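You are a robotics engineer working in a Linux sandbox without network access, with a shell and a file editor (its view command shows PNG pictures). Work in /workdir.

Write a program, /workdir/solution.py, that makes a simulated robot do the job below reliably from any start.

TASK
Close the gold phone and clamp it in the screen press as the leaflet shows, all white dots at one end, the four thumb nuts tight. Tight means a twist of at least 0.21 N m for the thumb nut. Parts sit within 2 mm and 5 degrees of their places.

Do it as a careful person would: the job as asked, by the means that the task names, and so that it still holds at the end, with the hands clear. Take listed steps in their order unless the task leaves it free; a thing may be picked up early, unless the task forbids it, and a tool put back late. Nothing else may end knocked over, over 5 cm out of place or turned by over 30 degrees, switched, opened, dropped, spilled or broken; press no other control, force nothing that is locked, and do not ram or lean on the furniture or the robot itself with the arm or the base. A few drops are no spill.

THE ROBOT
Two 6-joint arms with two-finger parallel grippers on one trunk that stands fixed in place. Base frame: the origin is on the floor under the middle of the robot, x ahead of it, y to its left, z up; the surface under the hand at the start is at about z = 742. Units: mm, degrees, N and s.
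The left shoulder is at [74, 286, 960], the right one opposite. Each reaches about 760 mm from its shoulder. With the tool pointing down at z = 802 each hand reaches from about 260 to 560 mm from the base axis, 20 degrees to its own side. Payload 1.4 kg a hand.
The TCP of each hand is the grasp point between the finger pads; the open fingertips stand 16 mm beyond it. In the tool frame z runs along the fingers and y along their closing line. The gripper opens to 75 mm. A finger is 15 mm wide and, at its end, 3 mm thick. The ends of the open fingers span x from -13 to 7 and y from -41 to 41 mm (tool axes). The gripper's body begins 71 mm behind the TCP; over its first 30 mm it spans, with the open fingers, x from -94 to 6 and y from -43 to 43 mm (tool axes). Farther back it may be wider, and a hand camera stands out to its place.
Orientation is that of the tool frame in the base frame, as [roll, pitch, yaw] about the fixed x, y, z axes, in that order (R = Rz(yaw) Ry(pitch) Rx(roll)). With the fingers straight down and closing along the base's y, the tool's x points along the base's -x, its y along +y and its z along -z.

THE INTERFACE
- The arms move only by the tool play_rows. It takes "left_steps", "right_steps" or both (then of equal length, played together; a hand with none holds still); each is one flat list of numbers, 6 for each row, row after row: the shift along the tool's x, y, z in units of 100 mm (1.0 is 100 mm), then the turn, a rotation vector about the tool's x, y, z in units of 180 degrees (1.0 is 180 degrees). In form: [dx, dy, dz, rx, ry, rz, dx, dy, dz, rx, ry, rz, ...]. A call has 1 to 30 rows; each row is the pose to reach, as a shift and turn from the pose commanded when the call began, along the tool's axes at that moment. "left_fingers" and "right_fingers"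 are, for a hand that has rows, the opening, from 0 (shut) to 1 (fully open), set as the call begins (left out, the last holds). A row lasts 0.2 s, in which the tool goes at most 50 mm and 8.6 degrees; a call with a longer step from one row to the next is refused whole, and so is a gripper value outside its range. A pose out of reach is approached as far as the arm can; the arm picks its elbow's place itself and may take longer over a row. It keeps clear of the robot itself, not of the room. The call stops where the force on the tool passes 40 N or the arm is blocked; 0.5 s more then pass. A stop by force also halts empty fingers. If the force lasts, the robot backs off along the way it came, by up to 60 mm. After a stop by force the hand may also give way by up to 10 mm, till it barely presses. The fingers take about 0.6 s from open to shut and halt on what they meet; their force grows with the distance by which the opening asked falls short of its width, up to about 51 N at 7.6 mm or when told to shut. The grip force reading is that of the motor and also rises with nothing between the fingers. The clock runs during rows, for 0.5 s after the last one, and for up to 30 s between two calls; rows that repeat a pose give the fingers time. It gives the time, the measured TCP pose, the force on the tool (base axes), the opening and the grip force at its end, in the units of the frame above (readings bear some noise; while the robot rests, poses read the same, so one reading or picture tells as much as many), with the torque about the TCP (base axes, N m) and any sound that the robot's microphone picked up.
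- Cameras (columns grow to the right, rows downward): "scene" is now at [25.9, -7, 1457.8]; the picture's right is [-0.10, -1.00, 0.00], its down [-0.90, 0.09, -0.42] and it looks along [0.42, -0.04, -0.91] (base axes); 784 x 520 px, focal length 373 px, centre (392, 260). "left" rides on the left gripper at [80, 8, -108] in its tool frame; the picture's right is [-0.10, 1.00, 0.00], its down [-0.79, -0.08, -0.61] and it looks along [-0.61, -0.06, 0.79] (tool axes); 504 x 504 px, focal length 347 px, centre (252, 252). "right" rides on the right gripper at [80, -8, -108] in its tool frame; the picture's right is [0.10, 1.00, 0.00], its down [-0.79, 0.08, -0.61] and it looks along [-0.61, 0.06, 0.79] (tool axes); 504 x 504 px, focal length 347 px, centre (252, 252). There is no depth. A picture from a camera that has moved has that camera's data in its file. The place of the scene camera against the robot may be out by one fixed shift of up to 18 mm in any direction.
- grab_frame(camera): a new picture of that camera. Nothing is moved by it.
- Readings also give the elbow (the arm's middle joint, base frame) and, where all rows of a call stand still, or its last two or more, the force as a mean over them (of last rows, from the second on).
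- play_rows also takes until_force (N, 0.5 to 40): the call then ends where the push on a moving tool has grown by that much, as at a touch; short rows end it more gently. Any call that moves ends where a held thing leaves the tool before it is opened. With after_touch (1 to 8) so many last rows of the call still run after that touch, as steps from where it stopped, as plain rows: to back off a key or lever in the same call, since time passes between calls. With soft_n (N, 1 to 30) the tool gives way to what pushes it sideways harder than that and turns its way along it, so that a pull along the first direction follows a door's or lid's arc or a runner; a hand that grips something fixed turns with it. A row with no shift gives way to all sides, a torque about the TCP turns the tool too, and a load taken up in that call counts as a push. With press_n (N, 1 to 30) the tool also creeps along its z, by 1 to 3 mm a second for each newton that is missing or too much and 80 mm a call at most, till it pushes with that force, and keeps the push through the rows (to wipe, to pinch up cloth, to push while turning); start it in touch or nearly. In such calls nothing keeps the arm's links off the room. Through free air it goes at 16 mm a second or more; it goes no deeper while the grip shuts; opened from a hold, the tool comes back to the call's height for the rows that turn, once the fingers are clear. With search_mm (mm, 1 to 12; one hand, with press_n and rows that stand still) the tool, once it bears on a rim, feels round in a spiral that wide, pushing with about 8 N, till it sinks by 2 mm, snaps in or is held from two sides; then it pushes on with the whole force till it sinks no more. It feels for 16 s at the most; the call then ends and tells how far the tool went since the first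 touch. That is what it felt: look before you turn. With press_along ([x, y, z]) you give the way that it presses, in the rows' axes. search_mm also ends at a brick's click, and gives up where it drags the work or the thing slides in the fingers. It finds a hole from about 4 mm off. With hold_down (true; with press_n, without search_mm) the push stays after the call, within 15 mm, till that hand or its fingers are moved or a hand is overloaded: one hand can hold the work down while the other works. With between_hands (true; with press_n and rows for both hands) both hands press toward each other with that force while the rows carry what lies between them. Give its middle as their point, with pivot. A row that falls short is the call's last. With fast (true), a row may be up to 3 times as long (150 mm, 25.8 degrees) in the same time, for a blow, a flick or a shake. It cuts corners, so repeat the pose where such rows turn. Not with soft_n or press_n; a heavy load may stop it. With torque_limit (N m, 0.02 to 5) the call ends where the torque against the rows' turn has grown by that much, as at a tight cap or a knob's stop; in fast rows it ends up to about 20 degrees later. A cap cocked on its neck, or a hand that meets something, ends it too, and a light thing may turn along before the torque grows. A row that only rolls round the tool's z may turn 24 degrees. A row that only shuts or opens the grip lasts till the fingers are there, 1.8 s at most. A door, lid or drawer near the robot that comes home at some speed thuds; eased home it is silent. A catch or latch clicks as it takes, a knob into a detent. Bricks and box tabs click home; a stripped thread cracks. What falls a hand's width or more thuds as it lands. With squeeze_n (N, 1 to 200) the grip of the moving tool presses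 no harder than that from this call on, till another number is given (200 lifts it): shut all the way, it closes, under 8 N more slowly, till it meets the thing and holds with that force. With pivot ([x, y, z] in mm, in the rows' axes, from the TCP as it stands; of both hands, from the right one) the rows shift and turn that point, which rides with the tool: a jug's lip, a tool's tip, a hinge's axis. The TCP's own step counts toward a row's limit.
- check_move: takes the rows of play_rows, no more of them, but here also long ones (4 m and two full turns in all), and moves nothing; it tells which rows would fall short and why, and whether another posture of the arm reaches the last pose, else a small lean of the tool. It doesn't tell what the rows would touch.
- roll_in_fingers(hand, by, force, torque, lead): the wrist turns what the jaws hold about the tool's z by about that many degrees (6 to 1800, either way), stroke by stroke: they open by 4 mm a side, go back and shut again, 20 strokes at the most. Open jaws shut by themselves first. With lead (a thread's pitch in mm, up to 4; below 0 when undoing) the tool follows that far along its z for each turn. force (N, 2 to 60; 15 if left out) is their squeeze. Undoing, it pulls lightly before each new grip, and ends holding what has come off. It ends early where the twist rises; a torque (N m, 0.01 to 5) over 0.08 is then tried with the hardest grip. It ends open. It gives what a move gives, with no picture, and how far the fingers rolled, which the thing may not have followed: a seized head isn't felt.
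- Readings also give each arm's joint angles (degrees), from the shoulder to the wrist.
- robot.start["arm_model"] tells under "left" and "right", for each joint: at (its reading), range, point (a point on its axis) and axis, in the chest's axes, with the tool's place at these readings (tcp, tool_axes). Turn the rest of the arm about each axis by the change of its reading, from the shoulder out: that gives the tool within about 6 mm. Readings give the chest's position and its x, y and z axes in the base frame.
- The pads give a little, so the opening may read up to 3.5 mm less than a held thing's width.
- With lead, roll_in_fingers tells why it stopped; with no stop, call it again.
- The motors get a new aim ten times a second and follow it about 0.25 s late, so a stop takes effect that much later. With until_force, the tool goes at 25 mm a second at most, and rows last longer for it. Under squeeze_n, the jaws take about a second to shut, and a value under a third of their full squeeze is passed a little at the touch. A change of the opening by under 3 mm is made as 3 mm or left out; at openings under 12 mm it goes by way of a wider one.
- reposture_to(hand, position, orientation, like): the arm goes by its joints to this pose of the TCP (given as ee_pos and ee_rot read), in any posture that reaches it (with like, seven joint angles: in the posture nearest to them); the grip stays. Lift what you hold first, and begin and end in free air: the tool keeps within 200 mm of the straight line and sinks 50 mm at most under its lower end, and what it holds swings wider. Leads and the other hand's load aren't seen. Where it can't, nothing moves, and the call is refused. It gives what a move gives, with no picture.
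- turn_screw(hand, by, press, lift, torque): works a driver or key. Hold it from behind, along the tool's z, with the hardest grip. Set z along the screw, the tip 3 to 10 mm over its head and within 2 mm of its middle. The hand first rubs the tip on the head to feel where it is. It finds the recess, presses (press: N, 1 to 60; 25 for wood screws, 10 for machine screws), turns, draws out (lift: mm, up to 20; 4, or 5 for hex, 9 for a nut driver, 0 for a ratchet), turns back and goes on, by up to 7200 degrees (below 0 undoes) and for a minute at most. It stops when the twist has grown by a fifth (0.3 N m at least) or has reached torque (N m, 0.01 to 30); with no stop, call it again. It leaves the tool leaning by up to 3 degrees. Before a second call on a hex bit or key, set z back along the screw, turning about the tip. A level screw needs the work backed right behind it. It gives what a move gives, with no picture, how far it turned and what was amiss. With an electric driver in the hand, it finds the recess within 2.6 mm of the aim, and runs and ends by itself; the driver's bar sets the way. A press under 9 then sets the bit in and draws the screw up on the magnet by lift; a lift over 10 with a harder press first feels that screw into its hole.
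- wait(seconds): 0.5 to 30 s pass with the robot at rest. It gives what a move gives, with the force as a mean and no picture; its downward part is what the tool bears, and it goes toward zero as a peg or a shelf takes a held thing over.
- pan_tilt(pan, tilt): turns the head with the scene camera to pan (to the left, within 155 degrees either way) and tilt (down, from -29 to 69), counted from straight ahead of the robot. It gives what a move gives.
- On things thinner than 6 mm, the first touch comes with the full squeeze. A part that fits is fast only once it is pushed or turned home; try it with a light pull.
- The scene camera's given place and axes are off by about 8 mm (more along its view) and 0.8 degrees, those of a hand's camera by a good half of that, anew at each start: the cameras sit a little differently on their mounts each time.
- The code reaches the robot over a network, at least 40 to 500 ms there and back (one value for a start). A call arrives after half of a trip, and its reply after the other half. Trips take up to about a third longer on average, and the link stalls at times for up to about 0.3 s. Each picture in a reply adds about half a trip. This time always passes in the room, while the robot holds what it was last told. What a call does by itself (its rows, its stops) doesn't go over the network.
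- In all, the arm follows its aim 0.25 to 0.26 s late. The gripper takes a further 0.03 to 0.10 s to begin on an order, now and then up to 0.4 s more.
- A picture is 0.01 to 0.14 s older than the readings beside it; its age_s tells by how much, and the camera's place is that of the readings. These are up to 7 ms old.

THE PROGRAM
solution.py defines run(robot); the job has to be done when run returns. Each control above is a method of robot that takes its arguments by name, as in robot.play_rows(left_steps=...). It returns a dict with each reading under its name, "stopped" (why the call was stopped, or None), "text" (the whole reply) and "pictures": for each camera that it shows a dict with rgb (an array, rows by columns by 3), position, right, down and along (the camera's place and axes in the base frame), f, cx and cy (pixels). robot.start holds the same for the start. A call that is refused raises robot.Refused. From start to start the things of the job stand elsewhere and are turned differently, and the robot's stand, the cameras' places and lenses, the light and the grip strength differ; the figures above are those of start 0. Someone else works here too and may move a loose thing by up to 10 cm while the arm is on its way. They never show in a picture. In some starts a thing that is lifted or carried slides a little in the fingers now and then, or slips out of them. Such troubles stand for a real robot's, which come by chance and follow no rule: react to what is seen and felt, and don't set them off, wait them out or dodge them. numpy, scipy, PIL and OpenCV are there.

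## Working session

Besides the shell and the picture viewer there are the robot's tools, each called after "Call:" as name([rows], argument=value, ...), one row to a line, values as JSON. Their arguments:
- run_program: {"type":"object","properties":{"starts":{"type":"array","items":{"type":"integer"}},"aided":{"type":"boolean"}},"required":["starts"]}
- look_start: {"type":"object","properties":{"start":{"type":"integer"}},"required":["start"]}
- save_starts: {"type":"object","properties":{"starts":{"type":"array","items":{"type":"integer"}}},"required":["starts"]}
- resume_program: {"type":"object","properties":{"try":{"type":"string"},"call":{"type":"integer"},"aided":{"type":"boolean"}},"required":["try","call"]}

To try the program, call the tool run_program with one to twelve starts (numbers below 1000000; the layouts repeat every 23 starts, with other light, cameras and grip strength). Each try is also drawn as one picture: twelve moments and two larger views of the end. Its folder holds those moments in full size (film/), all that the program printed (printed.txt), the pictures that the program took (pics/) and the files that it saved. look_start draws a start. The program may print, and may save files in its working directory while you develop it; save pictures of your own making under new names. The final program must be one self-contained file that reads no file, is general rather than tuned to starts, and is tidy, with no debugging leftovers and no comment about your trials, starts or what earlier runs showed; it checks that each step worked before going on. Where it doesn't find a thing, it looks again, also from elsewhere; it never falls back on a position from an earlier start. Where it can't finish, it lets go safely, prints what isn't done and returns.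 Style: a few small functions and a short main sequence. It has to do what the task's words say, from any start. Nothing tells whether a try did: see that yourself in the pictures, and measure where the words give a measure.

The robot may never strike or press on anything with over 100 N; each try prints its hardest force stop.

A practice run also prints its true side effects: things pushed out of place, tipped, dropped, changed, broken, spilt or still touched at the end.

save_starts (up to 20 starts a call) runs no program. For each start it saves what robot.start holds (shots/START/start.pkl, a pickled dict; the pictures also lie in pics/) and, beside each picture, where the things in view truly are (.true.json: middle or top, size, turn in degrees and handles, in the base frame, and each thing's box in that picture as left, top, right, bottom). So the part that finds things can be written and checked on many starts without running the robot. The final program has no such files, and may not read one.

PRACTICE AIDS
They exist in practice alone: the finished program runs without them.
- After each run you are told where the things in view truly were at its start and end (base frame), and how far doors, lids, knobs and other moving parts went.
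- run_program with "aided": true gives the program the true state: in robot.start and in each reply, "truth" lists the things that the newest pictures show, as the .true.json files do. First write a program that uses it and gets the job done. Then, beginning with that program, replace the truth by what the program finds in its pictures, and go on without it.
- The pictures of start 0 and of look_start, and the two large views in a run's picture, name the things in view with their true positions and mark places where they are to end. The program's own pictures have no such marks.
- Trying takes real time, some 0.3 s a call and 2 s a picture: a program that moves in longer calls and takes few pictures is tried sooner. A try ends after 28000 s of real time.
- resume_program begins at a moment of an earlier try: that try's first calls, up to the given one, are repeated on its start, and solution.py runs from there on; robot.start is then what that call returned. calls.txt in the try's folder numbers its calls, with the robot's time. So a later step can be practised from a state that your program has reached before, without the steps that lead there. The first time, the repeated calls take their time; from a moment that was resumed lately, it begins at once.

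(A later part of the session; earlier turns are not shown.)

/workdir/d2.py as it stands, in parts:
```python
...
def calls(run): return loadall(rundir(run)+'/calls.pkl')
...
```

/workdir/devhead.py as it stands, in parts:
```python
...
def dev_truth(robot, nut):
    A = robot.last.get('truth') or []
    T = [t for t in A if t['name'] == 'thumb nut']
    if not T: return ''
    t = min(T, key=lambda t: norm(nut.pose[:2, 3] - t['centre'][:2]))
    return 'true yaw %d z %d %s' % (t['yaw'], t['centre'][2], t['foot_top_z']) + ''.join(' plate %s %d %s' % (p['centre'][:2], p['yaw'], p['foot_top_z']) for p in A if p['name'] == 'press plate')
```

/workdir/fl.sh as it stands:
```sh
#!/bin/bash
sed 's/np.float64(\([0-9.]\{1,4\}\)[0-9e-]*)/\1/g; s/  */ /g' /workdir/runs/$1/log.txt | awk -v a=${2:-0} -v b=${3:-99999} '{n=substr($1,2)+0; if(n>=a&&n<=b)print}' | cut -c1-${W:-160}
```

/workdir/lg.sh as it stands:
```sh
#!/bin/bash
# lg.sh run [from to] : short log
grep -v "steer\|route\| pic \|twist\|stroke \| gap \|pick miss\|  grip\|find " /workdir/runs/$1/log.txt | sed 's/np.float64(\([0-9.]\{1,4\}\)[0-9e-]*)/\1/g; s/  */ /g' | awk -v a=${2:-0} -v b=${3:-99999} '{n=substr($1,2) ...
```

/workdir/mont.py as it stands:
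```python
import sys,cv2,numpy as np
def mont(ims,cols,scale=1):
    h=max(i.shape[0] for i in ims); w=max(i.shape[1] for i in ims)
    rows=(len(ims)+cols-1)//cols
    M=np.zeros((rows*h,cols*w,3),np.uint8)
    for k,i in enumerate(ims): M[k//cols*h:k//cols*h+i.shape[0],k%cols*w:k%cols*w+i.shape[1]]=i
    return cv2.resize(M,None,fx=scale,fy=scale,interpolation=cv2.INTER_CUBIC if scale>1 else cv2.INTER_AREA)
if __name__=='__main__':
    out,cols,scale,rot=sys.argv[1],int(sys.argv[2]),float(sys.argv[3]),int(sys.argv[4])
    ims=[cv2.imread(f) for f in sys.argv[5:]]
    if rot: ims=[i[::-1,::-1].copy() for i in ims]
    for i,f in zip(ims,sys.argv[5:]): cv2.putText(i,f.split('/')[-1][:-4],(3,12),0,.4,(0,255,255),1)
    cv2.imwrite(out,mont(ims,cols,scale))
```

View /workdir/pics/m.png

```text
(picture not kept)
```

```bash
cd /workdir && ./lg.sh 023_start7 420 3000 | grep -v "second look\|MARK\|held" | head -90
```

```text
[428 591s] misfit pad [-0.25 -0.31 0.14 -0.18 0.42 -0.26] 0.91
[430 594s] plan pad left direct off -2 az 180 lean 8 0.01 0.03 0.04 [-52. 34. 99. 37. -1. -3.] [-35. 47. 67. 57. 2. 14.]
[458 629s] misfit pad [ 1.97 0.61 0.2 -0.13 0.51 0.02] 0.98
[463 633s] misfit pad [ 0.36 0.29 -0.3 -0.43 0.47 -0.03] 0.98
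[466 637s] misfit pad [ 0.38 0.23 -0.1 -0.18 0.09 -0.01] 1.00
[466 637s] plan plate left direct off 0 az 90 lean 0 0.01 0.03 0.04 [-18. 33. 100. 45. 0. 33.] [-29. 47. 65. 66. 0. -70.]
[491 670s] misfit plate [-0.55 -0.14 0.63 0.22 0.31 0.01] 0.86
[494 673s] misfit plate [-0.2 -0.37 0.99 0.36 0.34 0.08] 0.89
[494 673s] plan nut right direct off -6 az -150 lean 24 0.22 0.14 0.64 [27. 58. 56. 44. 1. -4.] [ 36. 63. 35. 61. -2. -10.]
[525 716s] misfit nut [ 0.87 0.62 0.45 -0.14 0.31 0.08] 0.91
[528 720s] misfit nut [ 1.07 0.73 0.39 -0.04 0.26 0.15] 0.95
[528 720s] strokes 0.07 left 24 16.00
[575 826s] plan nut right direct off 0 az -75 lean 0 0.01 0.01 0.02 [ 24. 49. 73. 60. 1. -79.] [ 48. 50. 58. 74. 2. 105.]
[603 868s] misfit nut [ 0.12 0.59 0.18 -0.94 -0.63 -0.21] 0.75
[606 871s] misfit nut [-0.15 0.84 0.01 -0.86 -0.64 -0.2 ] 0.93
[606 871s] strokes 0.04 left 31 8.00
[637 948s] plan nut left direct off -0 az -105 lean 0 0.01 0.01 0.02 [-27. 18. 126. 34. 0. -94.] [-20. 34. 86. 58. 0. -75.]
[660 976s] misfit nut [-0.38 -0.33 0.42 -0.22 1.14 -0.09] 0.52
[663 980s] misfit nut [-0.14 -0.22 0.25 -0.42 1.27 -0.11] 0.75
[663 980s] strokes 0.04 left 31 8.00
[672 998s] swinging [ 0.95 1.52 1.1 0.08 -0.02 0.11]
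[693 1051s] swinging [ 0.59 1.88 0.87 0.14 -0.07 0.07]
[696 1055s] plan nut right direct off -11 az 165 lean 48 1.41 0.01 2.50 [18. 60. 61. 20. 29. 25.] [ 37. 29. 110. -4. 7. 2.]
[728 1101s] misfit nut [ 0.52 -0.33 0.23 0.09 -0.32 -0.03] 0.61
[731 1105s] misfit nut [ 0.78 -0.61 0.43 0.11 -0.18 0.04] 0.80
[731 1105s] strokes 0.04 right 31 8.00
[764 1183s] strokes 0.07 left 24 16.00
[769 1195s] STOPPED stopped in row 2 (left hand): the torque grew by the amount asked; the commanded pose is now the measured one
[774 1201s] tightened 0.30
[774 1201s] strokes 0.04 left 31 8.00
[778 1210s] STOPPED stopped in row 10 (left hand): the torque grew by the amount asked; the commanded pose is now the measured one
[795 1227s] STOPPED stopped in row 6 (left hand): the torque grew by the amount asked; the commanded pose is now the measured one
[812 1242s] STOPPED stopped in row 3 (left hand): the torque grew by the amount asked; the commanded pose is now the measured one
[829 1259s] STOPPED stopped in row 8 (left hand): the torque grew by the amount asked; the commanded pose is now the measured one
[846 1276s] STOPPED stopped in row 3 (left hand): the torque grew by the amount asked; the commanded pose is now the measured one
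[863 1292s] STOPPED stopped in row 4 (left hand): the torque grew by the amount asked; the commanded pose is now the measured one
[881 1309s] STOPPED stopped in row 2 (left hand): the torque grew by the amount asked; the commanded pose is now the measured one
[899 1327s] STOPPED stopped in row 7 (left hand): the torque grew by the amount asked; the commanded pose is now the measured one
[902 1330s] tightened 96.03
[902 1330s] strokes 0.04 left 31 8.00
[911 1358s] STOPPED stopped in row 16 (left hand): the torque grew by the amount asked; the commanded pose is now the measured one
[929 1376s] STOPPED stopped in row 4 (left hand): the torque grew by the amount asked; the commanded pose is now the measured one
[947 1395s] STOPPED stopped in row 10 (left hand): the torque grew by the amount asked; the commanded pose is now the measured one
[964 1412s] STOPPED stopped in row 4 (left hand): the torque grew by the amount asked; the commanded pose is now the measured one
[968 1417s] tightened 263.05
[968 1417s] strokes 0.04 right 31 8.00
[983 1446s] STOPPED stopped in row 14 (right hand): the torque grew by the amount asked; the commanded pose is now the measured one
[1001 1465s] STOPPED stopped in row 7 (right hand): the torque grew by the amount asked; the commanded pose is now the measured one
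[1019 1483s] STOPPED stopped in row 4 (right hand): the torque grew by the amount asked; the commanded pose is now the measured one
[1037 1500s] STOPPED stopped in row 4 (right hand): the torque grew by the amount asked; the commanded pose is now the measured one
[1055 1518s] STOPPED stopped in row 6 (right hand): the torque grew by the amount asked; the commanded pose is now the measured one
[1074 1538s] STOPPED stopped in row 11 (right hand): the torque grew by the amount asked; the commanded pose is now the measured one
[1092 1560s] STOPPED stopped in row 13 (right hand): the torque grew by the amount asked; the commanded pose is now the measured one
[1103 1570s] tightened 194.30
[1103 1570s] strokes 0.07 left 25 16.00
[1118 1595s] STOPPED stopped in row 5 (left hand): the torque grew by the amount asked; the commanded pose is now the measured one
[1134 1610s] tightened 13.12
[1134 1610s] strokes 0.04 left 31 8.00
[1142 1636s] STOPPED stopped in row 10 (left hand): the torque grew by the amount asked; the commanded pose is now the measured one
[1147 1642s] tightened 187.33
[1147 1642s] strokes 0.04 left 31 8.00
[1152 1650s] STOPPED stopped in row 2 (left hand): the torque grew by the amount asked; the commanded pose is now the measured one
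[1169 1666s] STOPPED stopped in row 3 (left hand): the torque grew by the amount asked; the commanded pose is now the measured one
[1186 1682s] STOPPED stopped in row 3 (left hand): the torque grew by the amount asked; the commanded pose is now the measured one
[1204 1699s] STOPPED stopped in row 5 (left hand): the torque grew by the amount asked; the commanded pose is now the measured one
[1212 1707s] tightened 12.44
[1212 1707s] strokes 0.04 right 31 8.00
[1227 1735s] STOPPED stopped in row 10 (right hand): the torque grew by the amount asked; the commanded pose is now the measured one
[1244 1751s] STOPPED stopped in row 4 (right hand): the torque grew by the amount asked; the commanded pose is now the measured one
[1254 1761s] tightened 37.07
[1254 1761s] strokes 0.07 left 23 16.00
[1259 1776s] STOPPED stopped in row 10 (left hand): the torque grew by the amount asked; the commanded pose is now the measured one
[1277 1795s] STOPPED stopped in row 7 (left hand): the torque grew by the amount asked; the commanded pose is now the measured one
[1291 1808s] tightened 55.12
[1291 1808s] strokes 0.05 left 31 8.00
[1295 1815s] STOPPED stopped in row 3 (left hand): the torque grew by the amount asked; the commanded pose is now the measured one
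[1300 1820s] tightened 0.98
[1300 1820s] strokes 0.04 left 31 8.00
[1304 1826s] STOPPED stopped in row 5 (left hand): the torque grew by the amount asked; the commanded pose is now the measured one
[1322 1845s] STOPPED stopped in row 9 (left hand): the torque grew by the amount asked; the commanded pose is now the measured one
[1327 1851s] tightened 33.06
[1327 1851s] strokes 0.04 right 31 8.00
[1338 1872s] STOPPED stopped in row 7 (right hand): the torque grew by the amount asked; the commanded pose is now the measured one
[1356 1890s] STOPPED stopped in row 6 (right hand): the torque grew by the amount asked; the commanded pose is now the measured one
[1366 1900s] tightened 34.21
[1366 1900s] strokes 0.08 left 23 24.00
[1372 1916s] STOPPED stopped in row 11 (left hand): the torque grew by the amount asked; the commanded pose is now the measured one
[1393 1936s] STOPPED stopped in row 4 (left hand): the torque grew by the amount asked; the commanded pose is now the measured one
[1412 1955s] STOPPED stopped in row 3 (left hand): the torque grew by the amount asked; the commanded pose is now the measured one
[1416 1959s] tightened 42.87
```

```bash
cd /workdir && W=140 ./fl.sh 023_start7 764 905 | grep -v "route\|steer\| pic \|STOPP" | sed 's/true yaw/y/; s/\.0\b//g' | head -90
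```

```text
[764 1183s] MARK run down
[764 1183s] strokes 0.07 left 24 16.00
[769 1195s] stroke 105.00 False 27.00 0.16 [ 3.03 3.41 -3. 0.06 -0.08 -104.7 ] y 6 z 790 [782, 798] plate [425, 54] 135 [776.
[771 1197s] twist 0.16 -167.68 26.60 49.80 y 5 z 790 [782, 798] plate [425, 54] 135 [776, 806]
[772 1198s] twist 0.18 -169.08 26.60 50.30 y 4 z 790 [782, 798] plate [425, 54] 135 [776, 806]
[773 1199s] twist 0.44 -170.37 26.70 49.90 y 3 z 790 [782, 798] plate [425, 54] 135 [776, 806]
[774 1201s] tightened 0.30
[774 1201s] MARK tight
[774 1201s] strokes 0.04 left 31 8.00
[778 1210s] stroke 150.00 False 25.60 -0.09 [ 3.96 -0.16 -1.3 -0.36 -0.02 -118.41] y 100 z 792 [784, 799] plate [425, 54] 135
[780 1212s] twist 0.06 166.22 25.10 49.00 y 99 z 792 [784, 799] plate [425, 54] 135 [776, 806]
[781 1213s] twist 0.07 164.12 25.10 49.40 y 97 z 792 [784, 799] plate [425, 54] 135 [776, 806]
[782 1214s] twist 0.13 161.93 25.10 49.70 y 95 z 792 [784, 799] plate [425, 54] 135 [776, 806]
[783 1214s] twist 0.10 159.84 25.10 49.40 y 93 z 792 [784, 799] plate [425, 54] 135 [776, 806]
[784 1215s] twist 0.12 157.75 25.10 49.10 y 91 z 792 [784, 799] plate [425, 54] 135 [776, 806]
[785 1216s] twist 0.09 156.16 25.10 49.20 y 89 z 792 [784, 799] plate [425, 54] 135 [776, 806]
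[786 1217s] twist 0.09 153.67 25.10 49.80 y 87 z 792 [784, 799] plate [425, 54] 134 [776, 806]
[787 1218s] twist 0.13 151.77 25.10 49.50 y 85 z 792 [784, 799] plate [425, 54] 134 [776, 806]
[788 1218s] twist 0.12 149.78 25.10 49.70 y 83 z 792 [784, 799] plate [425, 54] 134 [776, 806]
[789 1219s] twist 0.14 147.99 25.10 48.90 y 81 z 792 [784, 799] plate [425, 54] 134 [776, 806]
[790 1220s] twist 0.14 146.00 25.10 49.40 y 79 z 792 [784, 799] plate [425, 55] 134 [776, 806]
[791 1221s] twist 0.12 144.30 25.10 49.60 y 77 z 792 [784, 799] plate [425, 55] 134 [776, 806]
[792 1222s] twist 0.12 142.31 25.10 49.70 y 75 z 792 [784, 799] plate [425, 55] 134 [776, 806]
[793 1222s] twist 0.11 140.42 25.10 49.20 y 73 z 792 [784, 799] plate [425, 55] 134 [776, 806]
[795 1227s] stroke 150.00 False 25.50 -0.11 [ 7.53 2.78 -2.52 -0.79 -0.42 -135.45] y 72 z 792 [784, 799] plate [425, 55] 134 
[797 1228s] twist 0.05 -176.03 25.10 50.20 y 71 z 792 [784, 799] plate [425, 55] 134 [776, 806]
[798 1229s] twist 0.15 -178.12 25.10 49.90 y 69 z 792 [784, 799] plate [425, 55] 134 [776, 806]
[799 1230s] twist 0.13 -179.82 25.10 49.40 y 67 z 792 [784, 799] plate [425, 55] 134 [776, 806]
[800 1231s] twist 0.10 178.49 25.10 50.20 y 66 z 792 [784, 799] plate [425, 55] 134 [776, 806]
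[801 1232s] twist 0.15 176.39 25.10 50.10 y 63 z 792 [784, 799] plate [425, 55] 134 [776, 806]
[802 1232s] twist 0.18 174.40 25.10 50.00 y 62 z 792 [784, 799] plate [425, 55] 134 [776, 806]
[803 1233s] twist 0.12 173.10 25.10 49.80 y 60 z 792 [784, 799] plate [425, 55] 134 [776, 806]
[804 1234s] twist 0.14 171.21 25.10 49.60 y 58 z 792 [784, 799] plate [425, 55] 134 [776, 806]
[805 1235s] twist 0.15 169.41 25.10 49.90 y 57 z 792 [784, 799] plate [425, 55] 134 [776, 806]
[806 1236s] twist 0.13 167.82 25.10 49.50 y 55 z 792 [784, 799] plate [425, 55] 134 [776, 806]
[807 1236s] twist 0.17 165.92 25.10 49.70 y 53 z 792 [784, 799] plate [425, 55] 134 [776, 806]
[808 1237s] twist 0.17 164.23 25.10 49.90 y 51 z 792 [784, 799] plate [425, 55] 134 [776, 806]
[809 1238s] twist 0.12 162.54 25.10 49.80 y 50 z 792 [784, 799] plate [425, 55] 134 [776, 806]
[810 1239s] twist 0.14 160.54 25.10 50.00 y 48 z 792 [784, 799] plate [425, 55] 134 [776, 806]
[812 1242s] stroke 150.00 False 25.60 -0.07 [ 8.82 3.92 -2.66 -0.75 -0. -148.76] y 42 z 792 [784, 799] plate [425, 55] 134 [7
[814 1244s] twist 0.07 -163.36 25.10 49.60 y 41 z 792 [784, 799] plate [425, 55] 134 [776, 806]
[815 1245s] twist 0.22 -165.25 25.10 49.30 y 39 z 792 [784, 799] plate [425, 55] 134 [776, 806]
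[816 1246s] twist 0.15 -166.65 25.10 49.70 y 38 z 792 [784, 799] plate [425, 55] 134 [776, 806]
[817 1246s] twist 0.22 -168.15 25.10 49.60 y 36 z 792 [784, 799] plate [425, 55] 134 [776, 806]
[818 1247s] twist 0.13 -169.35 25.10 49.40 y 35 z 791 [784, 799] plate [425, 55] 134 [776, 806]
[819 1248s] twist 0.13 -171.44 25.10 50.20 y 33 z 791 [784, 799] plate [425, 55] 134 [776, 806]
[820 1249s] twist 0.19 -172.84 25.10 49.60 y 31 z 791 [784, 799] plate [425, 55] 134 [777, 806]
[821 1250s] twist 0.13 -174.64 25.10 49.30 y 30 z 791 [784, 799] plate [425, 55] 134 [777, 806]
[822 1250s] twist 0.19 -176.53 25.10 49.70 y 28 z 791 [784, 799] plate [425, 55] 134 [777, 806]
[823 1251s] twist 0.13 -177.93 25.10 49.60 y 26 z 791 [784, 799] plate [425, 55] 134 [777, 806]
[824 1252s] twist 0.16 -179.62 25.10 49.70 y 25 z 791 [784, 799] plate [425, 55] 134 [777, 806]
[825 1253s] twist 0.14 178.68 25.10 49.20 y 23 z 791 [784, 799] plate [425, 55] 134 [777, 806]
[826 1254s] twist 0.16 176.99 25.10 49.70 y 21 z 791 [784, 799] plate [425, 55] 134 [777, 806]
[827 1255s] twist 0.18 175.39 25.10 49.90 y 20 z 791 [784, 799] plate [425, 55] 134 [777, 806]
[829 1259s] stroke 150.00 False 25.30 -0.06 [ 0.71 2.36 -3.05 0.29 0.38 -125.9 ] y 17 z 791 [784, 799] plate [425, 55] 134 [7
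[831 1261s] twist 0.18 173.89 24.90 49.80 y 17 z 791 [784, 799] plate [425, 55] 134 [777, 806]
[832 1262s] twist 0.10 172.39 24.90 49.60 y 15 z 791 [784, 799] plate [425, 55] 134 [777, 806]
[833 1263s] twist 0.17 170.80 24.90 49.90 y 13 z 791 [784, 799] plate [425, 55] 134 [777, 806]
[834 1264s] twist 0.18 169.00 24.90 50.00 y 12 z 791 [784, 799] plate [425, 55] 134 [777, 806]
[835 1265s] twist 0.26 167.31 24.90 49.20 y 10 z 791 [784, 799] plate [425, 55] 134 [777, 806]
[836 1266s] twist 0.12 166.61 24.90 49.60 y 9 z 791 [784, 799] plate [425, 55] 134 [777, 806]
[837 1266s] twist 0.16 164.82 24.90 49.80 y 7 z 791 [784, 799] plate [425, 55] 134 [777, 806]
[838 1267s] twist 0.18 163.13 24.90 50.10 y 6 z 791 [784, 799] plate [425, 55] 134 [777, 806]
[839 1268s] twist 0.16 161.53 24.90 49.70 y 4 z 791 [784, 799] plate [425, 55] 134 [777, 806]
[840 1269s] twist 0.18 159.84 24.90 49.50 y 3 z 791 [784, 799] plate [425, 55] 134 [777, 806]
[841 1270s] twist 0.18 158.05 24.90 49.20 y 1 z 791 [784, 799] plate [425, 55] 134 [777, 806]
[842 1270s] twist 0.19 156.75 24.90 49.80 y -1 z 791 [784, 799] plate [425, 55] 134 [777, 806]
[843 1271s] twist 0.16 155.26 24.90 49.60 y -2 z 791 [784, 799] plate [425, 55] 134 [777, 806]
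[844 1272s] twist 0.22 153.57 24.90 49.80 y -4 z 791 [784, 799] plate [425, 55] 134 [777, 806]
[846 1276s] stroke 150.00 False 25.50 -0.04 [ 8.49 4.51 -2.57 -0.77 0.29 -148.38] y -5 z 791 [784, 799] plate [425, 55] 134 [
[848 1278s] twist 0.11 -163.26 25.10 50.20 y -6 z 791 [784, 799] plate [425, 55] 134 [777, 806]
[849 1279s] twist 0.25 -164.66 25.10 49.10 y -7 z 791 [784, 799] plate [425, 55] 134 [777, 806]
[850 1279s] twist 0.21 -165.86 25.10 50.00 y -8 z 791 [784, 799] plate [425, 55] 134 [777, 806]
[851 1280s] twist 0.17 -167.25 25.10 50.30 y -10 z 791 [784, 799] plate [425, 55] 134 [777, 806]
[852 1281s] twist 0.20 -168.55 25.10 49.50 y -11 z 791 [784, 799] plate [425, 55] 134 [777, 806]
[853 1282s] twist 0.15 -169.95 25.10 49.40 y -12 z 791 [784, 799] plate [425, 55] 134 [777, 806]
[854 1283s] twist 0.12 -171.94 25.10 49.30 y -14 z 791 [784, 799] plate [425, 55] 134 [777, 806]
[855 1283s] twist 0.17 -173.74 25.10 49.60 y -16 z 791 [784, 799] plate [425, 55] 134 [777, 806]
[856 1284s] twist 0.18 -175.44 25.10 50.20 y -18 z 791 [784, 799] plate [425, 55] 134 [777, 806]
[857 1285s] twist 0.24 -177.03 25.10 49.40 y -19 z 791 [784, 799] plate [425, 55] 134 [777, 806]
[858 1286s] twist 0.17 -178.23 25.10 49.70 y -21 z 791 [784, 799] plate [425, 55] 134 [777, 806]
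[859 1287s] twist 0.15 -179.52 25.10 49.50 y -22 z 791 [784, 799] plate [425, 55] 134 [777, 806]
[860 1287s] twist 0.15 178.78 25.10 49.40 y -24 z 791 [784, 799] plate [425, 55] 134 [777, 806]
[861 1288s] twist 0.14 177.19 25.10 49.40 y -25 z 791 [784, 799] plate [425, 55] 134 [777, 806]
[863 1292s] stroke 150.00 False 27.20 -0.10 [ 5.79 4.1 -3.15 -0.34 0.48 -146.28] y -25 z 791 [784, 799] plate [425, 55] 134 [
[865 1294s] twist 0.12 -164.77 26.70 49.90 y -26 z 791 [784, 799] plate [425, 55] 134 [777, 806]
[866 1295s] twist 0.23 -166.36 26.70 50.30 y -27 z 791 [784, 799] plate [425, 55] 134 [777, 806]
[867 1296s] twist 0.16 -167.36 26.70 50.10 y -28 z 791 [784, 799] plate [425, 55] 134 [777, 806]
[868 1296s] twist 0.16 -168.95 26.70 49.70 y -30 z 791 [784, 799] plate [425, 55] 134 [777, 806]
[869 1297s] twist 0.22 -170.95 26.70 49.80 y -32 z 791 [784, 799] plate [425, 55] 134 [777, 806]
```

```bash
cd /workdir && W=140 ./fl.sh 023_start1 0 9050 | grep  "twist\|tighten" | sed 's/true yaw/y/; s/\.0\b//g' | head -90
```

```text
[598 1073s] twist 0.24 -142.58 25.90 55.80 y 69 z 790 [783, 798] plate [533, 276] -11 [777, 805]
[599 1074s] twist 0.39 -142.88 25.90 55.40 y 69 z 790 [783, 798] plate [533, 276] -11 [777, 805]
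[600 1076s] tightened 0.52
[607 1093s] twist 0.10 130.46 25.20 54.30 y 19 z 791 [783, 798] plate [533, 276] -11 [777, 805]
[608 1094s] twist 0.13 128.86 25.20 54.00 y 17 z 791 [783, 798] plate [533, 276] -11 [777, 805]
[609 1095s] twist 0.13 126.87 25.20 53.90 y 15 z 791 [783, 798] plate [533, 276] -11 [777, 805]
[610 1096s] twist 0.23 125.06 25.20 54.00 y 14 z 791 [783, 798] plate [533, 276] -11 [777, 805]
[611 1097s] twist 0.16 123.87 25.20 53.90 y 12 z 791 [783, 798] plate [533, 276] -11 [777, 805]
[612 1098s] twist 0.19 122.27 25.20 53.60 y 11 z 791 [783, 798] plate [533, 276] -11 [777, 805]
[613 1098s] twist 0.29 120.87 25.20 54.10 y 9 z 791 [783, 798] plate [533, 276] -11 [777, 805]
[614 1099s] twist 0.23 120.07 25.20 54.00 y 9 z 791 [783, 798] plate [533, 276] -11 [777, 805]
[615 1100s] twist 0.20 119.17 25.20 53.80 y 8 z 791 [783, 798] plate [533, 276] -11 [777, 805]
[616 1101s] twist 0.20 117.68 25.20 54.00 y 6 z 791 [783, 798] plate [533, 276] -11 [777, 805]
[617 1102s] twist 0.24 116.28 25.20 53.90 y 5 z 791 [783, 798] plate [533, 276] -11 [777, 805]
[618 1103s] twist 0.18 115.38 25.20 54.00 y 4 z 791 [783, 798] plate [533, 276] -11 [777, 805]
[619 1104s] twist 0.24 113.88 25.20 54.10 y 3 z 791 [783, 798] plate [533, 276] -11 [777, 805]
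[620 1104s] twist 0.17 112.48 25.20 53.40 y 1 z 791 [783, 798] plate [533, 276] -11 [777, 805]
[624 1111s] twist 0.19 -131.06 26.90 53.50 y 1 z 791 [783, 798] plate [533, 276] -11 [777, 805]
[625 1112s] twist 0.21 -132.05 26.90 52.80 y 0 z 791 [783, 798] plate [533, 276] -11 [777, 805]
[626 1113s] twist 0.19 -133.45 26.90 53.30 y -1 z 791 [783, 798] plate [533, 276] -11 [777, 805]
[627 1114s] twist 0.25 -134.75 26.90 53.20 y -3 z 791 [783, 798] plate [533, 276] -11 [777, 805]
[628 1115s] twist 0.18 -135.85 26.90 53.00 y -4 z 791 [783, 798] plate [533, 276] -11 [777, 805]
[629 1116s] twist 0.25 -137.15 26.90 53.50 y -5 z 791 [783, 798] plate [533, 276] -11 [777, 805]
[630 1116s] twist 0.24 -138.25 26.90 53.10 y -6 z 791 [783, 798] plate [533, 276] -11 [777, 805]
[631 1117s] twist 0.25 -139.45 26.90 53.30 y -7 z 791 [783, 798] plate [533, 276] -11 [777, 805]
[632 1118s] twist 0.24 -140.55 26.90 53.70 y -8 z 791 [783, 798] plate [533, 276] -11 [777, 805]
[633 1119s] twist 0.25 -141.45 26.90 53.30 y -9 z 791 [783, 798] plate [533, 276] -11 [777, 805]
[634 1120s] twist 0.29 -142.54 26.90 53.00 y -10 z 791 [783, 798] plate [533, 276] -11 [777, 805]
[635 1121s] twist 0.38 -143.24 26.90 53.30 y -11 z 791 [783, 798] plate [533, 276] -11 [777, 805]
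[636 1122s] tightened 102.81
[643 1133s] twist 0.31 -117.30 26.40 55.20 y -38 z 790 [783, 798] plate [533, 276] -11 [777, 805]
[644 1135s] tightened 1.32
[651 1149s] twist 0.13 168.14 25.00 54.30 y 56 z 791 [783, 798] plate [533, 276] -11 [777, 805]
[652 1150s] twist 0.17 166.65 25.00 54.20 y 54 z 791 [783, 798] plate [533, 276] -11 [777, 805]
[653 1151s] twist 0.28 165.05 25.00 54.20 y 53 z 791 [783, 798] plate [533, 276] -11 [777, 805]
[654 1152s] twist 0.30 164.46 25.00 54.70 y 52 z 791 [783, 798] plate [533, 276] -11 [777, 805]
[655 1154s] tightened 39.52
[662 1165s] twist 0.38 -141.12 25.70 54.20 y 68 z 790 [783, 798] plate [533, 276] -11 [777, 805]
[663 1166s] twist 0.59 -141.52 25.70 54.00 y 68 z 790 [783, 798] plate [533, 276] -11 [777, 805]
[664 1168s] tightened -0.24
[671 1179s] twist 0.15 -130.24 25.20 54.80 y -15 z 791 [783, 798] plate [533, 276] -11 [777, 805]
[672 1180s] twist 0.18 -133.14 25.20 55.20 y -17 z 791 [783, 798] plate [533, 276] -11 [777, 805]
[673 1180s] twist 0.24 -135.84 25.20 54.80 y -20 z 791 [783, 798] plate [533, 276] -11 [777, 805]
[674 1181s] twist 0.22 -137.94 25.20 55.20 y -22 z 791 [783, 798] plate [533, 276] -11 [777, 805]
[675 1182s] twist 0.39 -140.33 25.20 55.90 y -25 z 791 [783, 798] plate [533, 276] -11 [777, 805]
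[676 1183s] twist 0.39 -141.73 25.20 54.90 y -26 z 791 [783, 798] plate [533, 276] -11 [777, 805]
[677 1184s] twist 0.43 -143.03 25.20 54.70 y -28 z 791 [783, 798] plate [533, 276] -11 [777, 805]
[678 1185s] twist 0.31 -144.23 25.20 54.70 y -29 z 791 [783, 798] plate [533, 276] -11 [777, 805]
[679 1186s] twist 0.39 -146.33 25.20 55.00 y -31 z 791 [783, 798] plate [533, 276] -11 [777, 805]
[680 1187s] twist 0.41 -147.73 25.20 55.30 y -32 z 791 [783, 798] plate [533, 276] -11 [777, 805]
[681 1188s] twist 0.50 -148.83 25.20 54.80 y -33 z 791 [783, 798] plate [533, 276] -11 [777, 805]
[682 1189s] tightened 0.28
[689 1200s] twist 0.43 -117.18 26.40 53.20 y -38 z 790 [783, 798] plate [533, 276] -11 [777, 805]
[690 1201s] twist 0.61 -117.38 26.40 53.40 y -38 z 790 [783, 798] plate [533, 276] -11 [777, 805]
[691 1203s] tightened 1.12
[697 1214s] twist 0.14 -167.46 24.70 54.00 y 36 z 791 [783, 798] plate [533, 276] -11 [777, 805]
[698 1215s] twist 0.22 -170.64 24.70 53.40 y 33 z 791 [783, 798] plate [533, 276] -11 [777, 805]
[699 1216s] twist 0.20 -173.03 24.70 53.50 y 30 z 791 [783, 798] plate [533, 276] -11 [777, 805]
[700 1217s] twist 0.25 -175.62 24.70 53.80 y 28 z 791 [783, 798] plate [533, 276] -11 [777, 805]
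[701 1218s] twist 0.26 -177.90 24.70 53.80 y 26 z 791 [783, 798] plate [533, 276] -11 [777, 805]
[702 1219s] twist 0.44 179.71 24.70 54.20 y 23 z 791 [783, 798] plate [533, 276] -11 [777, 805]
[703 1220s] twist 0.30 178.82 24.70 54.30 y 23 z 791 [783, 798] plate [533, 276] -11 [777, 805]
[704 1220s] twist 0.35 176.93 24.70 54.40 y 21 z 791 [783, 798] plate [533, 276] -11 [777, 805]
[705 1222s] twist 0.37 175.34 24.70 54.10 y 19 z 791 [783, 798] plate [533, 276] -11 [777, 805]
[706 1222s] twist 0.42 173.95 24.70 53.90 y 18 z 790 [783, 798] plate [533, 276] -11 [777, 805]
[707 1223s] twist 0.40 172.85 24.70 53.80 y 17 z 790 [783, 798] plate [533, 276] -11 [777, 805]
[708 1224s] twist 0.49 171.66 24.70 54.30 y 16 z 790 [783, 798] plate [533, 276] -11 [777, 805]
[709 1225s] twist 0.44 170.76 24.70 54.20 y 15 z 790 [783, 798] plate [533, 276] -11 [777, 805]
[710 1226s] twist 0.44 169.57 24.70 54.50 y 14 z 790 [783, 798] plate [533, 276] -11 [777, 805]
[715 1233s] twist 0.42 -152.43 25.40 55.50 y 13 z 790 [783, 798] plate [533, 276] -11 [777, 805]
[716 1233s] twist 0.44 -153.33 25.40 55.70 y 12 z 790 [783, 798] plate [533, 276] -11 [777, 805]
[717 1234s] twist 0.50 -154.03 25.40 55.20 y 11 z 790 [783, 798] plate [533, 276] -11 [777, 805]
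[718 1236s] tightened 15.26
```

```bash
cd /workdir; for r in 023_start7 023_start11; do echo $r; W=170 ./fl.sh $r 0 9050 | grep -v "route\|steer\| pic \|STOPP\|MARK" | grep -B3 "tightened" | sed 's/true yaw/y/; s/\.0\b//g; s/\[\([0-9]*\) [0-9]*s\]/\1/' | awk '/twist/{printf "%s:%s/y%s ", $1,$3,$8; l=$0; next} /tightened/{n=split(l,a," "); s=""; for(i=9;i<=n;i++)s=s" "a[i]; print s, "T",$3}' ; done; ls runs/023_start1 | grep -v mark_; cat runs/023_start1/printed.txt | head
```

```text
023_start7
771:0.16/y5 772:0.18/y4 773:0.44/y3  z 790 [782, 798] plate [425, 54] 135 [776, 806] T 0.30
896:0.21/y-66 901:0.31/y-68  z 791 [784, 799] plate [426, 55] 135 [777, 806] T 96.03
966:0.27/y95 967:0.32/y94  z 790 [782, 798] plate [427, 56] 134 [776, 806] T 263.05
1100:0.23/y152 1101:0.29/y151 1102:0.34/y151  z 791 [783, 798] plate [426, 55] 134 [777, 805] T 194.30
1131:0.48/y94 1132:0.46/y93 1133:0.53/y92  z 790 [783, 798] plate [426, 55] 134 [777, 805] T 13.12
1144:0.17/y99 1145:0.27/y96 1146:0.54/y96  z 790 [783, 798] plate [426, 55] 134 [777, 805] T 187.33
1209:0.45/y133 1210:0.46/y133 1211:0.54/y132  z 790 [783, 798] plate [431, 56] 131 [777, 805] T 12.44
1251:0.11/y137 1252:0.20/y137 1253:0.53/y137  z 791 [783, 798] plate [431, 57] 131 [777, 805] T 37.07
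1288:0.48/y48 1289:0.43/y47 1290:0.60/y46  z 790 [783, 798] plate [431, 57] 131 [777, 805] T 55.12
1297:0.26/y95 1298:0.41/y93 1299:0.55/y93  z 791 [783, 798] plate [431, 57] 131 [777, 805] T 0.98
1324:0.48/y120 1325:0.36/y120 1326:0.51/y119  z 790 [783, 798] plate [434, 57] 129 [777, 805] T 33.06
1363:0.32/y136 1364:0.41/y135 1365:0.60/y135  z 791 [783, 798] plate [434, 57] 129 [777, 805] T 34.21
1414:0.35/y45 1415:0.54/y44  z 790 [783, 798] plate [434, 57] 128 [777, 805] T 42.87
1422:0.24/y91 1423:0.63/y90  z 791 [783, 798] plate [434, 57] 128 [777, 805] T -0.08
1448:0.33/y116 1449:0.30/y115 1450:0.53/y114  z 790 [783, 798] plate [437, 57] 126 [777, 805] T 14.87
1485:0.31/y134 1486:0.34/y133 1487:0.51/y133  z 791 [783, 798] plate [437, 57] 126 [777, 805] T 44.02
1522:0.44/y43 1523:0.38/y42 1524:0.52/y41  z 790 [783, 798] plate [437, 57] 126 [777, 805] T 56.06
1534:0.25/y91 1535:0.22/y89 1536:0.57/y88  z 791 [783, 798] plate [437, 57] 126 [777, 805] T 2.60
1550:0.37/y123 1551:0.39/y122 1552:0.50/y121  z 790 [783, 798] plate [438, 57] 125 [777, 805] T 14.74
1585:0.24/y133 1586:0.43/y132 1587:0.56/y132  z 791 [783, 798] plate [438, 57] 125 [777, 805] T 56.06
023_start11
1026:0.04/y42 1027:0.25/y41 1028:0.35/y40  z 790 [783, 798] plate [493, 177] 134 [777, 805] T 18.05
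calls.pkl
calls.txt
film
film.png
log.txt
pics
printed.txt
solution.py
views.pkl
```

```bash
cd /workdir && python3 - <<'E'
from d2 import *
C=calls('023_start1')
r=C[-1][2]
for t in r['truth']: print(t)
print(C[717][2]['text'])
E
ls runs | grep "01[6-9]"
```

```text
{'name': 'screen press base', 'centre': [533.0, 276.0, 770.0], 'size': [180.0, 122.0, 55.0], 'yaw': -11.0, 'tilt': 0, 'foot_top_z': [742.0, 797.0]}
{'name': 'pressing pad', 'centre': [534.0, 277.0, 774.0], 'size': [124.0, 58.0, 5.0], 'yaw': -11.0, 'tilt': 0, 'foot_top_z': [772.0, 777.0]}
{'name': 'open gold phone', 'centre': [533.0, 276.0, 766.0], 'size': [124.0, 58.0, 7.0], 'yaw': -11.0, 'tilt': 0, 'foot_top_z': [763.0, 770.0]}
{'name': 'small logic board', 'centre': [494.0, 281.0, 766.0], 'size': [30.0, 36.0, 4.0], 'yaw': -11.0, 'tilt': 0, 'foot_top_z': [764.0, 768.0]}
{'name': 'narrow silver battery', 'centre': [553.0, 273.0, 766.0], 'size': [68.0, 34.0, 4.0], 'yaw': -11.0, 'tilt': 0, 'foot_top_z': [764.0, 768.0]}
{'name': 'small phone screen', 'centre': [533.0, 277.0, 770.0], 'size': [124.0, 58.0, 3.0], 'yaw': -11.0, 'tilt': 0, 'foot_top_z': [769.0, 772.0]}
{'name': 'pressing pad', 'centre': [533.0, 276.0, 760.0], 'size': [124.0, 58.0, 5.0], 'yaw': -11.0, 'tilt': 0, 'foot_top_z': [758.0, 763.0]}
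{'name': 'press plate', 'centre': [533.0, 276.0, 791.0], 'size': [168.0, 112.0, 28.0], 'yaw': -11.0, 'tilt': 0, 'foot_top_z': [777.0, 805.0]}
{'name': 'thumb nut', 'centre': [612.0, 307.0, 790.0], 'size': [28.0, 28.0, 15.0], 'yaw': 68.0, 'tilt': 0, 'foot_top_z': [783.0, 798.0]}
{'name': 'thumb nut', 'centre': [596.0, 218.0, 790.0], 'size': [28.0, 28.0, 15.0], 'yaw': 11.0, 'tilt': 0, 'foot_top_z': [783.0, 798.0]}
{'name': 'thumb nut', 'centre': [471.0, 333.0, 790.0], 'size': [28.0, 28.0, 15.0], 'yaw': -38.0, 'tilt': 0, 'foot_top_z': [783.0, 798.0]}
{'name': 'thumb nut', 'centre': [454.0, 245.0, 791.0], 'size': [28.0, 28.0, 15.0], 'yaw': -34.0, 'tilt': 0, 'foot_top_z': [783.0, 798.0]}
{'name': 'shield can', 'centre': [194.0, 392.0, 744.0], 'size': [30.0, 17.0, 5.0], 'yaw': -45.0, 'tilt': 0, 'foot_top_z': [742.0, 746.0]}
{'name': 'tablet main board', 'centre': [223.0, 470.0, 751.0], 'size': [110.0, 30.0, 4.0], 'yaw': -45.0, 'tilt': 0, 'foot_top_z': [749.0, 753.0]}
{'name': 'tablet battery', 'centre': [325.0, 516.0, 745.0], 'size': [48.0, 74.0, 6.0], 'yaw': -45.0, 'tilt': 0, 'foot_top_z': [742.0, 748.0]}
{'name': 'tablet battery', 'centre': [269.0, 573.0, 745.0], 'size': [48.0, 74.0, 6.0], 'yaw': -45.0, 'tilt': 0, 'foot_top_z': [742.0, 748.0]}
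time_s: 1234.3
left_ee_pos: [587.9, 213.4, 807.9]
left_ee_rot: [179.7, 24.3, -154.8]
left_wrist_force: [4.4, -2.7, 2.3]
left_torque: [-0.05, -0.06, 0.5]
left_gripper_width: 25.4
left_finger_force: 55.2
left_joint angles: [11.2, 57.0, 0.0, 59.7, 43.5, 104.3, 33.9]
left_elbow: [296.9, 253.1, 1104.0]
right_ee_pos: [167.3, -239.9, 1002.4]
right_ee_rot: [-179.7, 11.8, -150.1]
right_wrist_force: [-0.3, 0.1, 0.5]
right_torque: [0.03, -0.01, -0.03]
right_gripper_width: 74.9
right_finger_force: 0.1
right_joint angles: [29.6, -33.7, 0.0, 122.0, 79.8, 90.2, -0.3]
right_elbow: [-49.9, -361.8, 1179.9]
left joints allow a turn about the tool's z of: [150.0, -90.0]
chest position: [-0.1, -0.1, 960.1]
chest axes: [[1.0, 0.0, 0.0001], [0.0, 1.0, 0.0], [-0.0001, 0.0, 1.0]]
head pan, tilt: [10.1, 55.1]
016_start0
017_start0
018_start0
019_start3
019_start4
```

```bash
cd /workdir && cat > tw.sh <<'E'
#!/bin/bash
# tw.sh run a b : compact view of the tightening
W=200 ./fl.sh $1 $2 $3 | sed 's/\.0\b//g; s/\[\([0-9]*\) [0-9]*s\]/\1/' | awk '/ twist /{printf "%s/%s ", $3,$9; next} / stroke /{s=$0; sub(/\[.*\] true yaw/,"y",s); printf "\n%s  :: ", s; next} /tightened|TROUBLE|strokes/{printf "\n%s", $0}'; echo
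E
chmod +x tw.sh; ./tw.sh 023_start7 1103 1490
```

```text
1103 tightened 194.30
1103 strokes 0.07 left 25 16.00
1118 stroke 112.50 False 25.60 -0.02 y 114 z 790 [783, 798] plate [426, 55] 134 [777, 805]  :: 0.10/112 0.28/109 0.25/107 0.28/104 0.33/102 0.39/101 0.35/99 0.40/98 0.47/97 0.42/96 0.45/95 0.48/94 0.46/93 0.53/92 
1134 tightened 13.12
1134 strokes 0.04 left 31 8.00
1140 stroke 150.00 True 27.20 0.08 y 141 z 791 [783, 798] plate [426, 55] 134 [777, 805]  :: 
1142 stroke 150.00 False 26.20 0.00 y 101 z 790 [783, 798] plate [426, 55] 134 [777, 805]  :: 0.17/99 0.27/96 0.54/96 
1147 tightened 187.33
1147 strokes 0.04 left 31 8.00
1152 stroke 150.00 False 25.80 0.06 y -165 z 790 [783, 798] plate [426, 55] 134 [777, 805]  :: 0.33/-167 0.34/-169 0.35/-170 0.28/-172 0.39/-175 0.21/-177 0.28/-179 0.25/178 0.23/176 0.29/173 0.33/171 0.26/169 0.39/167 0.27/165 
1169 stroke 150.00 False 27.20 -0.05 y 166 z 790 [783, 798] plate [426, 55] 134 [777, 805]  :: 0.24/164 0.28/162 0.30/161 0.35/160 0.33/159 0.30/158 0.31/157 0.29/156 0.20/156 0.10/156 0.04/156 0.17/156 0.27/156 0.35/155 
1186 stroke 150.00 False 26.60 0.09 y 155 z 790 [783, 798] plate [427, 55] 134 [777, 805]  :: 0.42/153 0.39/152 0.38/151 0.41/149 0.34/148 0.40/146 0.39/145 0.42/144 0.41/142 0.45/141 0.45/140 0.44/139 0.48/138 0.37/138 
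1204 stroke 150.00 False 25.50 -0.02 y 137 z 790 [783, 798] plate [429, 56] 132 [777, 805]  :: 0.34/136 0.40/135 0.46/134 0.45/133 0.46/133 0.54/132 
1212 tightened 12.44
1212 strokes 0.04 right 31 8.00
1227 stroke 150.00 False 27.40 -0.06 y 151 z 790 [783, 798] plate [431, 56] 131 [776, 805]  :: 0.20/149 0.23/146 0.27/144 0.33/142 0.43/140 0.26/139 0.32/137 0.48/137 0.34/137 0.30/137 0.36/137 0.33/137 0.29/137 0.20/137 
1244 stroke 150.00 False 27.30 -0.09 y 138 z 791 [783, 798] plate [431, 57] 131 [777, 805]  :: 0.27/137 0.22/137 0.14/137 0.11/137 0.01/137 0.11/137 0.20/137 0.53/137 
1254 tightened 37.07
1254 strokes 0.07 left 23 16.00
1259 stroke 105.00 False 25.60 -0.02 y 90 z 790 [783, 798] plate [431, 57] 131 [777, 805]  :: 0.17/87 0.13/85 0.22/82 0.20/79 0.20/77 0.32/75 0.27/73 0.27/71 0.27/69 0.37/67 0.39/65 0.31/64 0.32/62 0.34/60 
1277 stroke 105.00 False 25.60 0.01 y 60 z 790 [783, 798] plate [431, 57] 131 [777, 805]  :: 0.35/59 0.38/58 0.40/56 0.39/55 0.40/54 0.37/52 0.47/51 0.44/50 0.46/49 0.48/48 0.43/47 0.60/46 
1291 tightened 55.12
1291 strokes 0.05 left 31 8.00
1295 stroke 150.00 False 26.70 0.01 y 97 z 791 [783, 798] plate [431, 57] 131 [777, 805]  :: 0.26/95 0.41/93 0.55/93 
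1300 tightened 0.98
1300 strokes 0.04 left 31 8.00
1304 stroke 150.00 False 25.80 0.00 y 139 z 790 [783, 798] plate [431, 57] 131 [777, 805]  :: 0.35/138 0.31/137 0.31/136 0.36/134 0.29/133 0.25/131 0.45/129 0.41/128 0.34/127 0.43/125 0.45/124 0.42/123 0.37/122 0.42/120 
1322 stroke 150.00 False 25.30 -0.04 y 121 z 790 [783, 798] plate [433, 57] 129 [777, 805]  :: 0.48/120 0.36/120 0.51/119 
1327 tightened 33.06
1327 strokes 0.04 right 31 8.00
1338 stroke 150.00 False 25.60 -0.02 y -172 z 791 [783, 798] plate [434, 57] 129 [777, 805]  :: 0.05/-175 0.12/-179 0.16/178 0.16/175 0.10/172 0.16/169 0.19/166 0.14/163 0.20/160 0.23/157 0.21/155 0.18/152 0.27/149 0.17/147 
1356 stroke 150.00 False 25.50 -0.02 y 147 z 791 [783, 798] plate [434, 57] 129 [777, 805]  :: 0.20/146 0.27/144 0.23/142 0.32/140 0.32/138 0.32/136 0.41/135 0.60/135 
1366 tightened 34.21
1366 strokes 0.08 left 23 24.00
1372 stroke 105.00 False 25.30 0.06 y 85 z 790 [783, 798] plate [434, 57] 129 [777, 805]  :: 0.15/83 0.12/80 0.19/77 0.13/75 0.17/72 0.17/69 0.25/66 0.20/64 0.20/61 0.26/59 0.26/57 0.35/54 0.25/53 0.35/51 
1393 stroke 105.00 False 27.20 -0.02 y 53 z 790 [783, 798] plate [434, 57] 128 [777, 805]  :: 0.38/52 0.28/52 0.33/51 0.30/50 0.29/49 0.31/49 0.24/48 0.19/48 0.12/48 -0.04/48 0.19/48 0.35/47 0.33/46 0.39/45 
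1412 stroke 105.00 False 26.90 0.05 y 45 z 790 [783, 798] plate [434, 57] 128 [777, 805]  :: 0.35/45 0.54/44 
1416 tightened 42.87
1416 strokes 0.05 left 31 8.00
1420 stroke 150.00 False 26.30 0.03 y 95 z 791 [783, 798] plate [434, 57] 128 [777, 805]  :: 0.24/91 0.63/90 
1424 tightened -0.08
1424 strokes 0.04 left 31 8.00
1429 stroke 150.00 False 25.80 0.00 y 134 z 790 [783, 798] plate [434, 57] 128 [777, 805]  :: 0.29/133 0.31/132 0.33/130 0.28/129 0.38/127 0.36/125 0.40/124 0.29/123 0.49/121 0.37/120 0.47/118 0.45/117 0.48/116 0.35/115 
1446 stroke 150.00 False 27.20 -0.07 y 116 z 790 [783, 798] plate [436, 57] 127 [777, 805]  :: 0.33/116 0.30/115 0.53/114 
1451 tightened 14.87
1451 strokes 0.04 right 31 8.00
1462 stroke 150.00 False 25.80 0.02 y -176 z 791 [783, 798] plate [437, 57] 126 [777, 805]  :: 0.07/-178 0.11/179 0.17/175 0.08/172 0.19/169 0.16/166 0.21/163 0.21/160 0.25/157 0.20/155 0.21/152 0.21/149 0.26/146 0.17/144 
1480 stroke 150.00 False 25.30 -0.01 y 142 z 791 [783, 798] plate [437, 57] 126 [777, 805]  :: 0.19/140 0.31/138 0.24/137 0.31/134 0.34/133 0.51/133 
1488 tightened 44.02
1488 strokes 0.08 left 21 24.00
```

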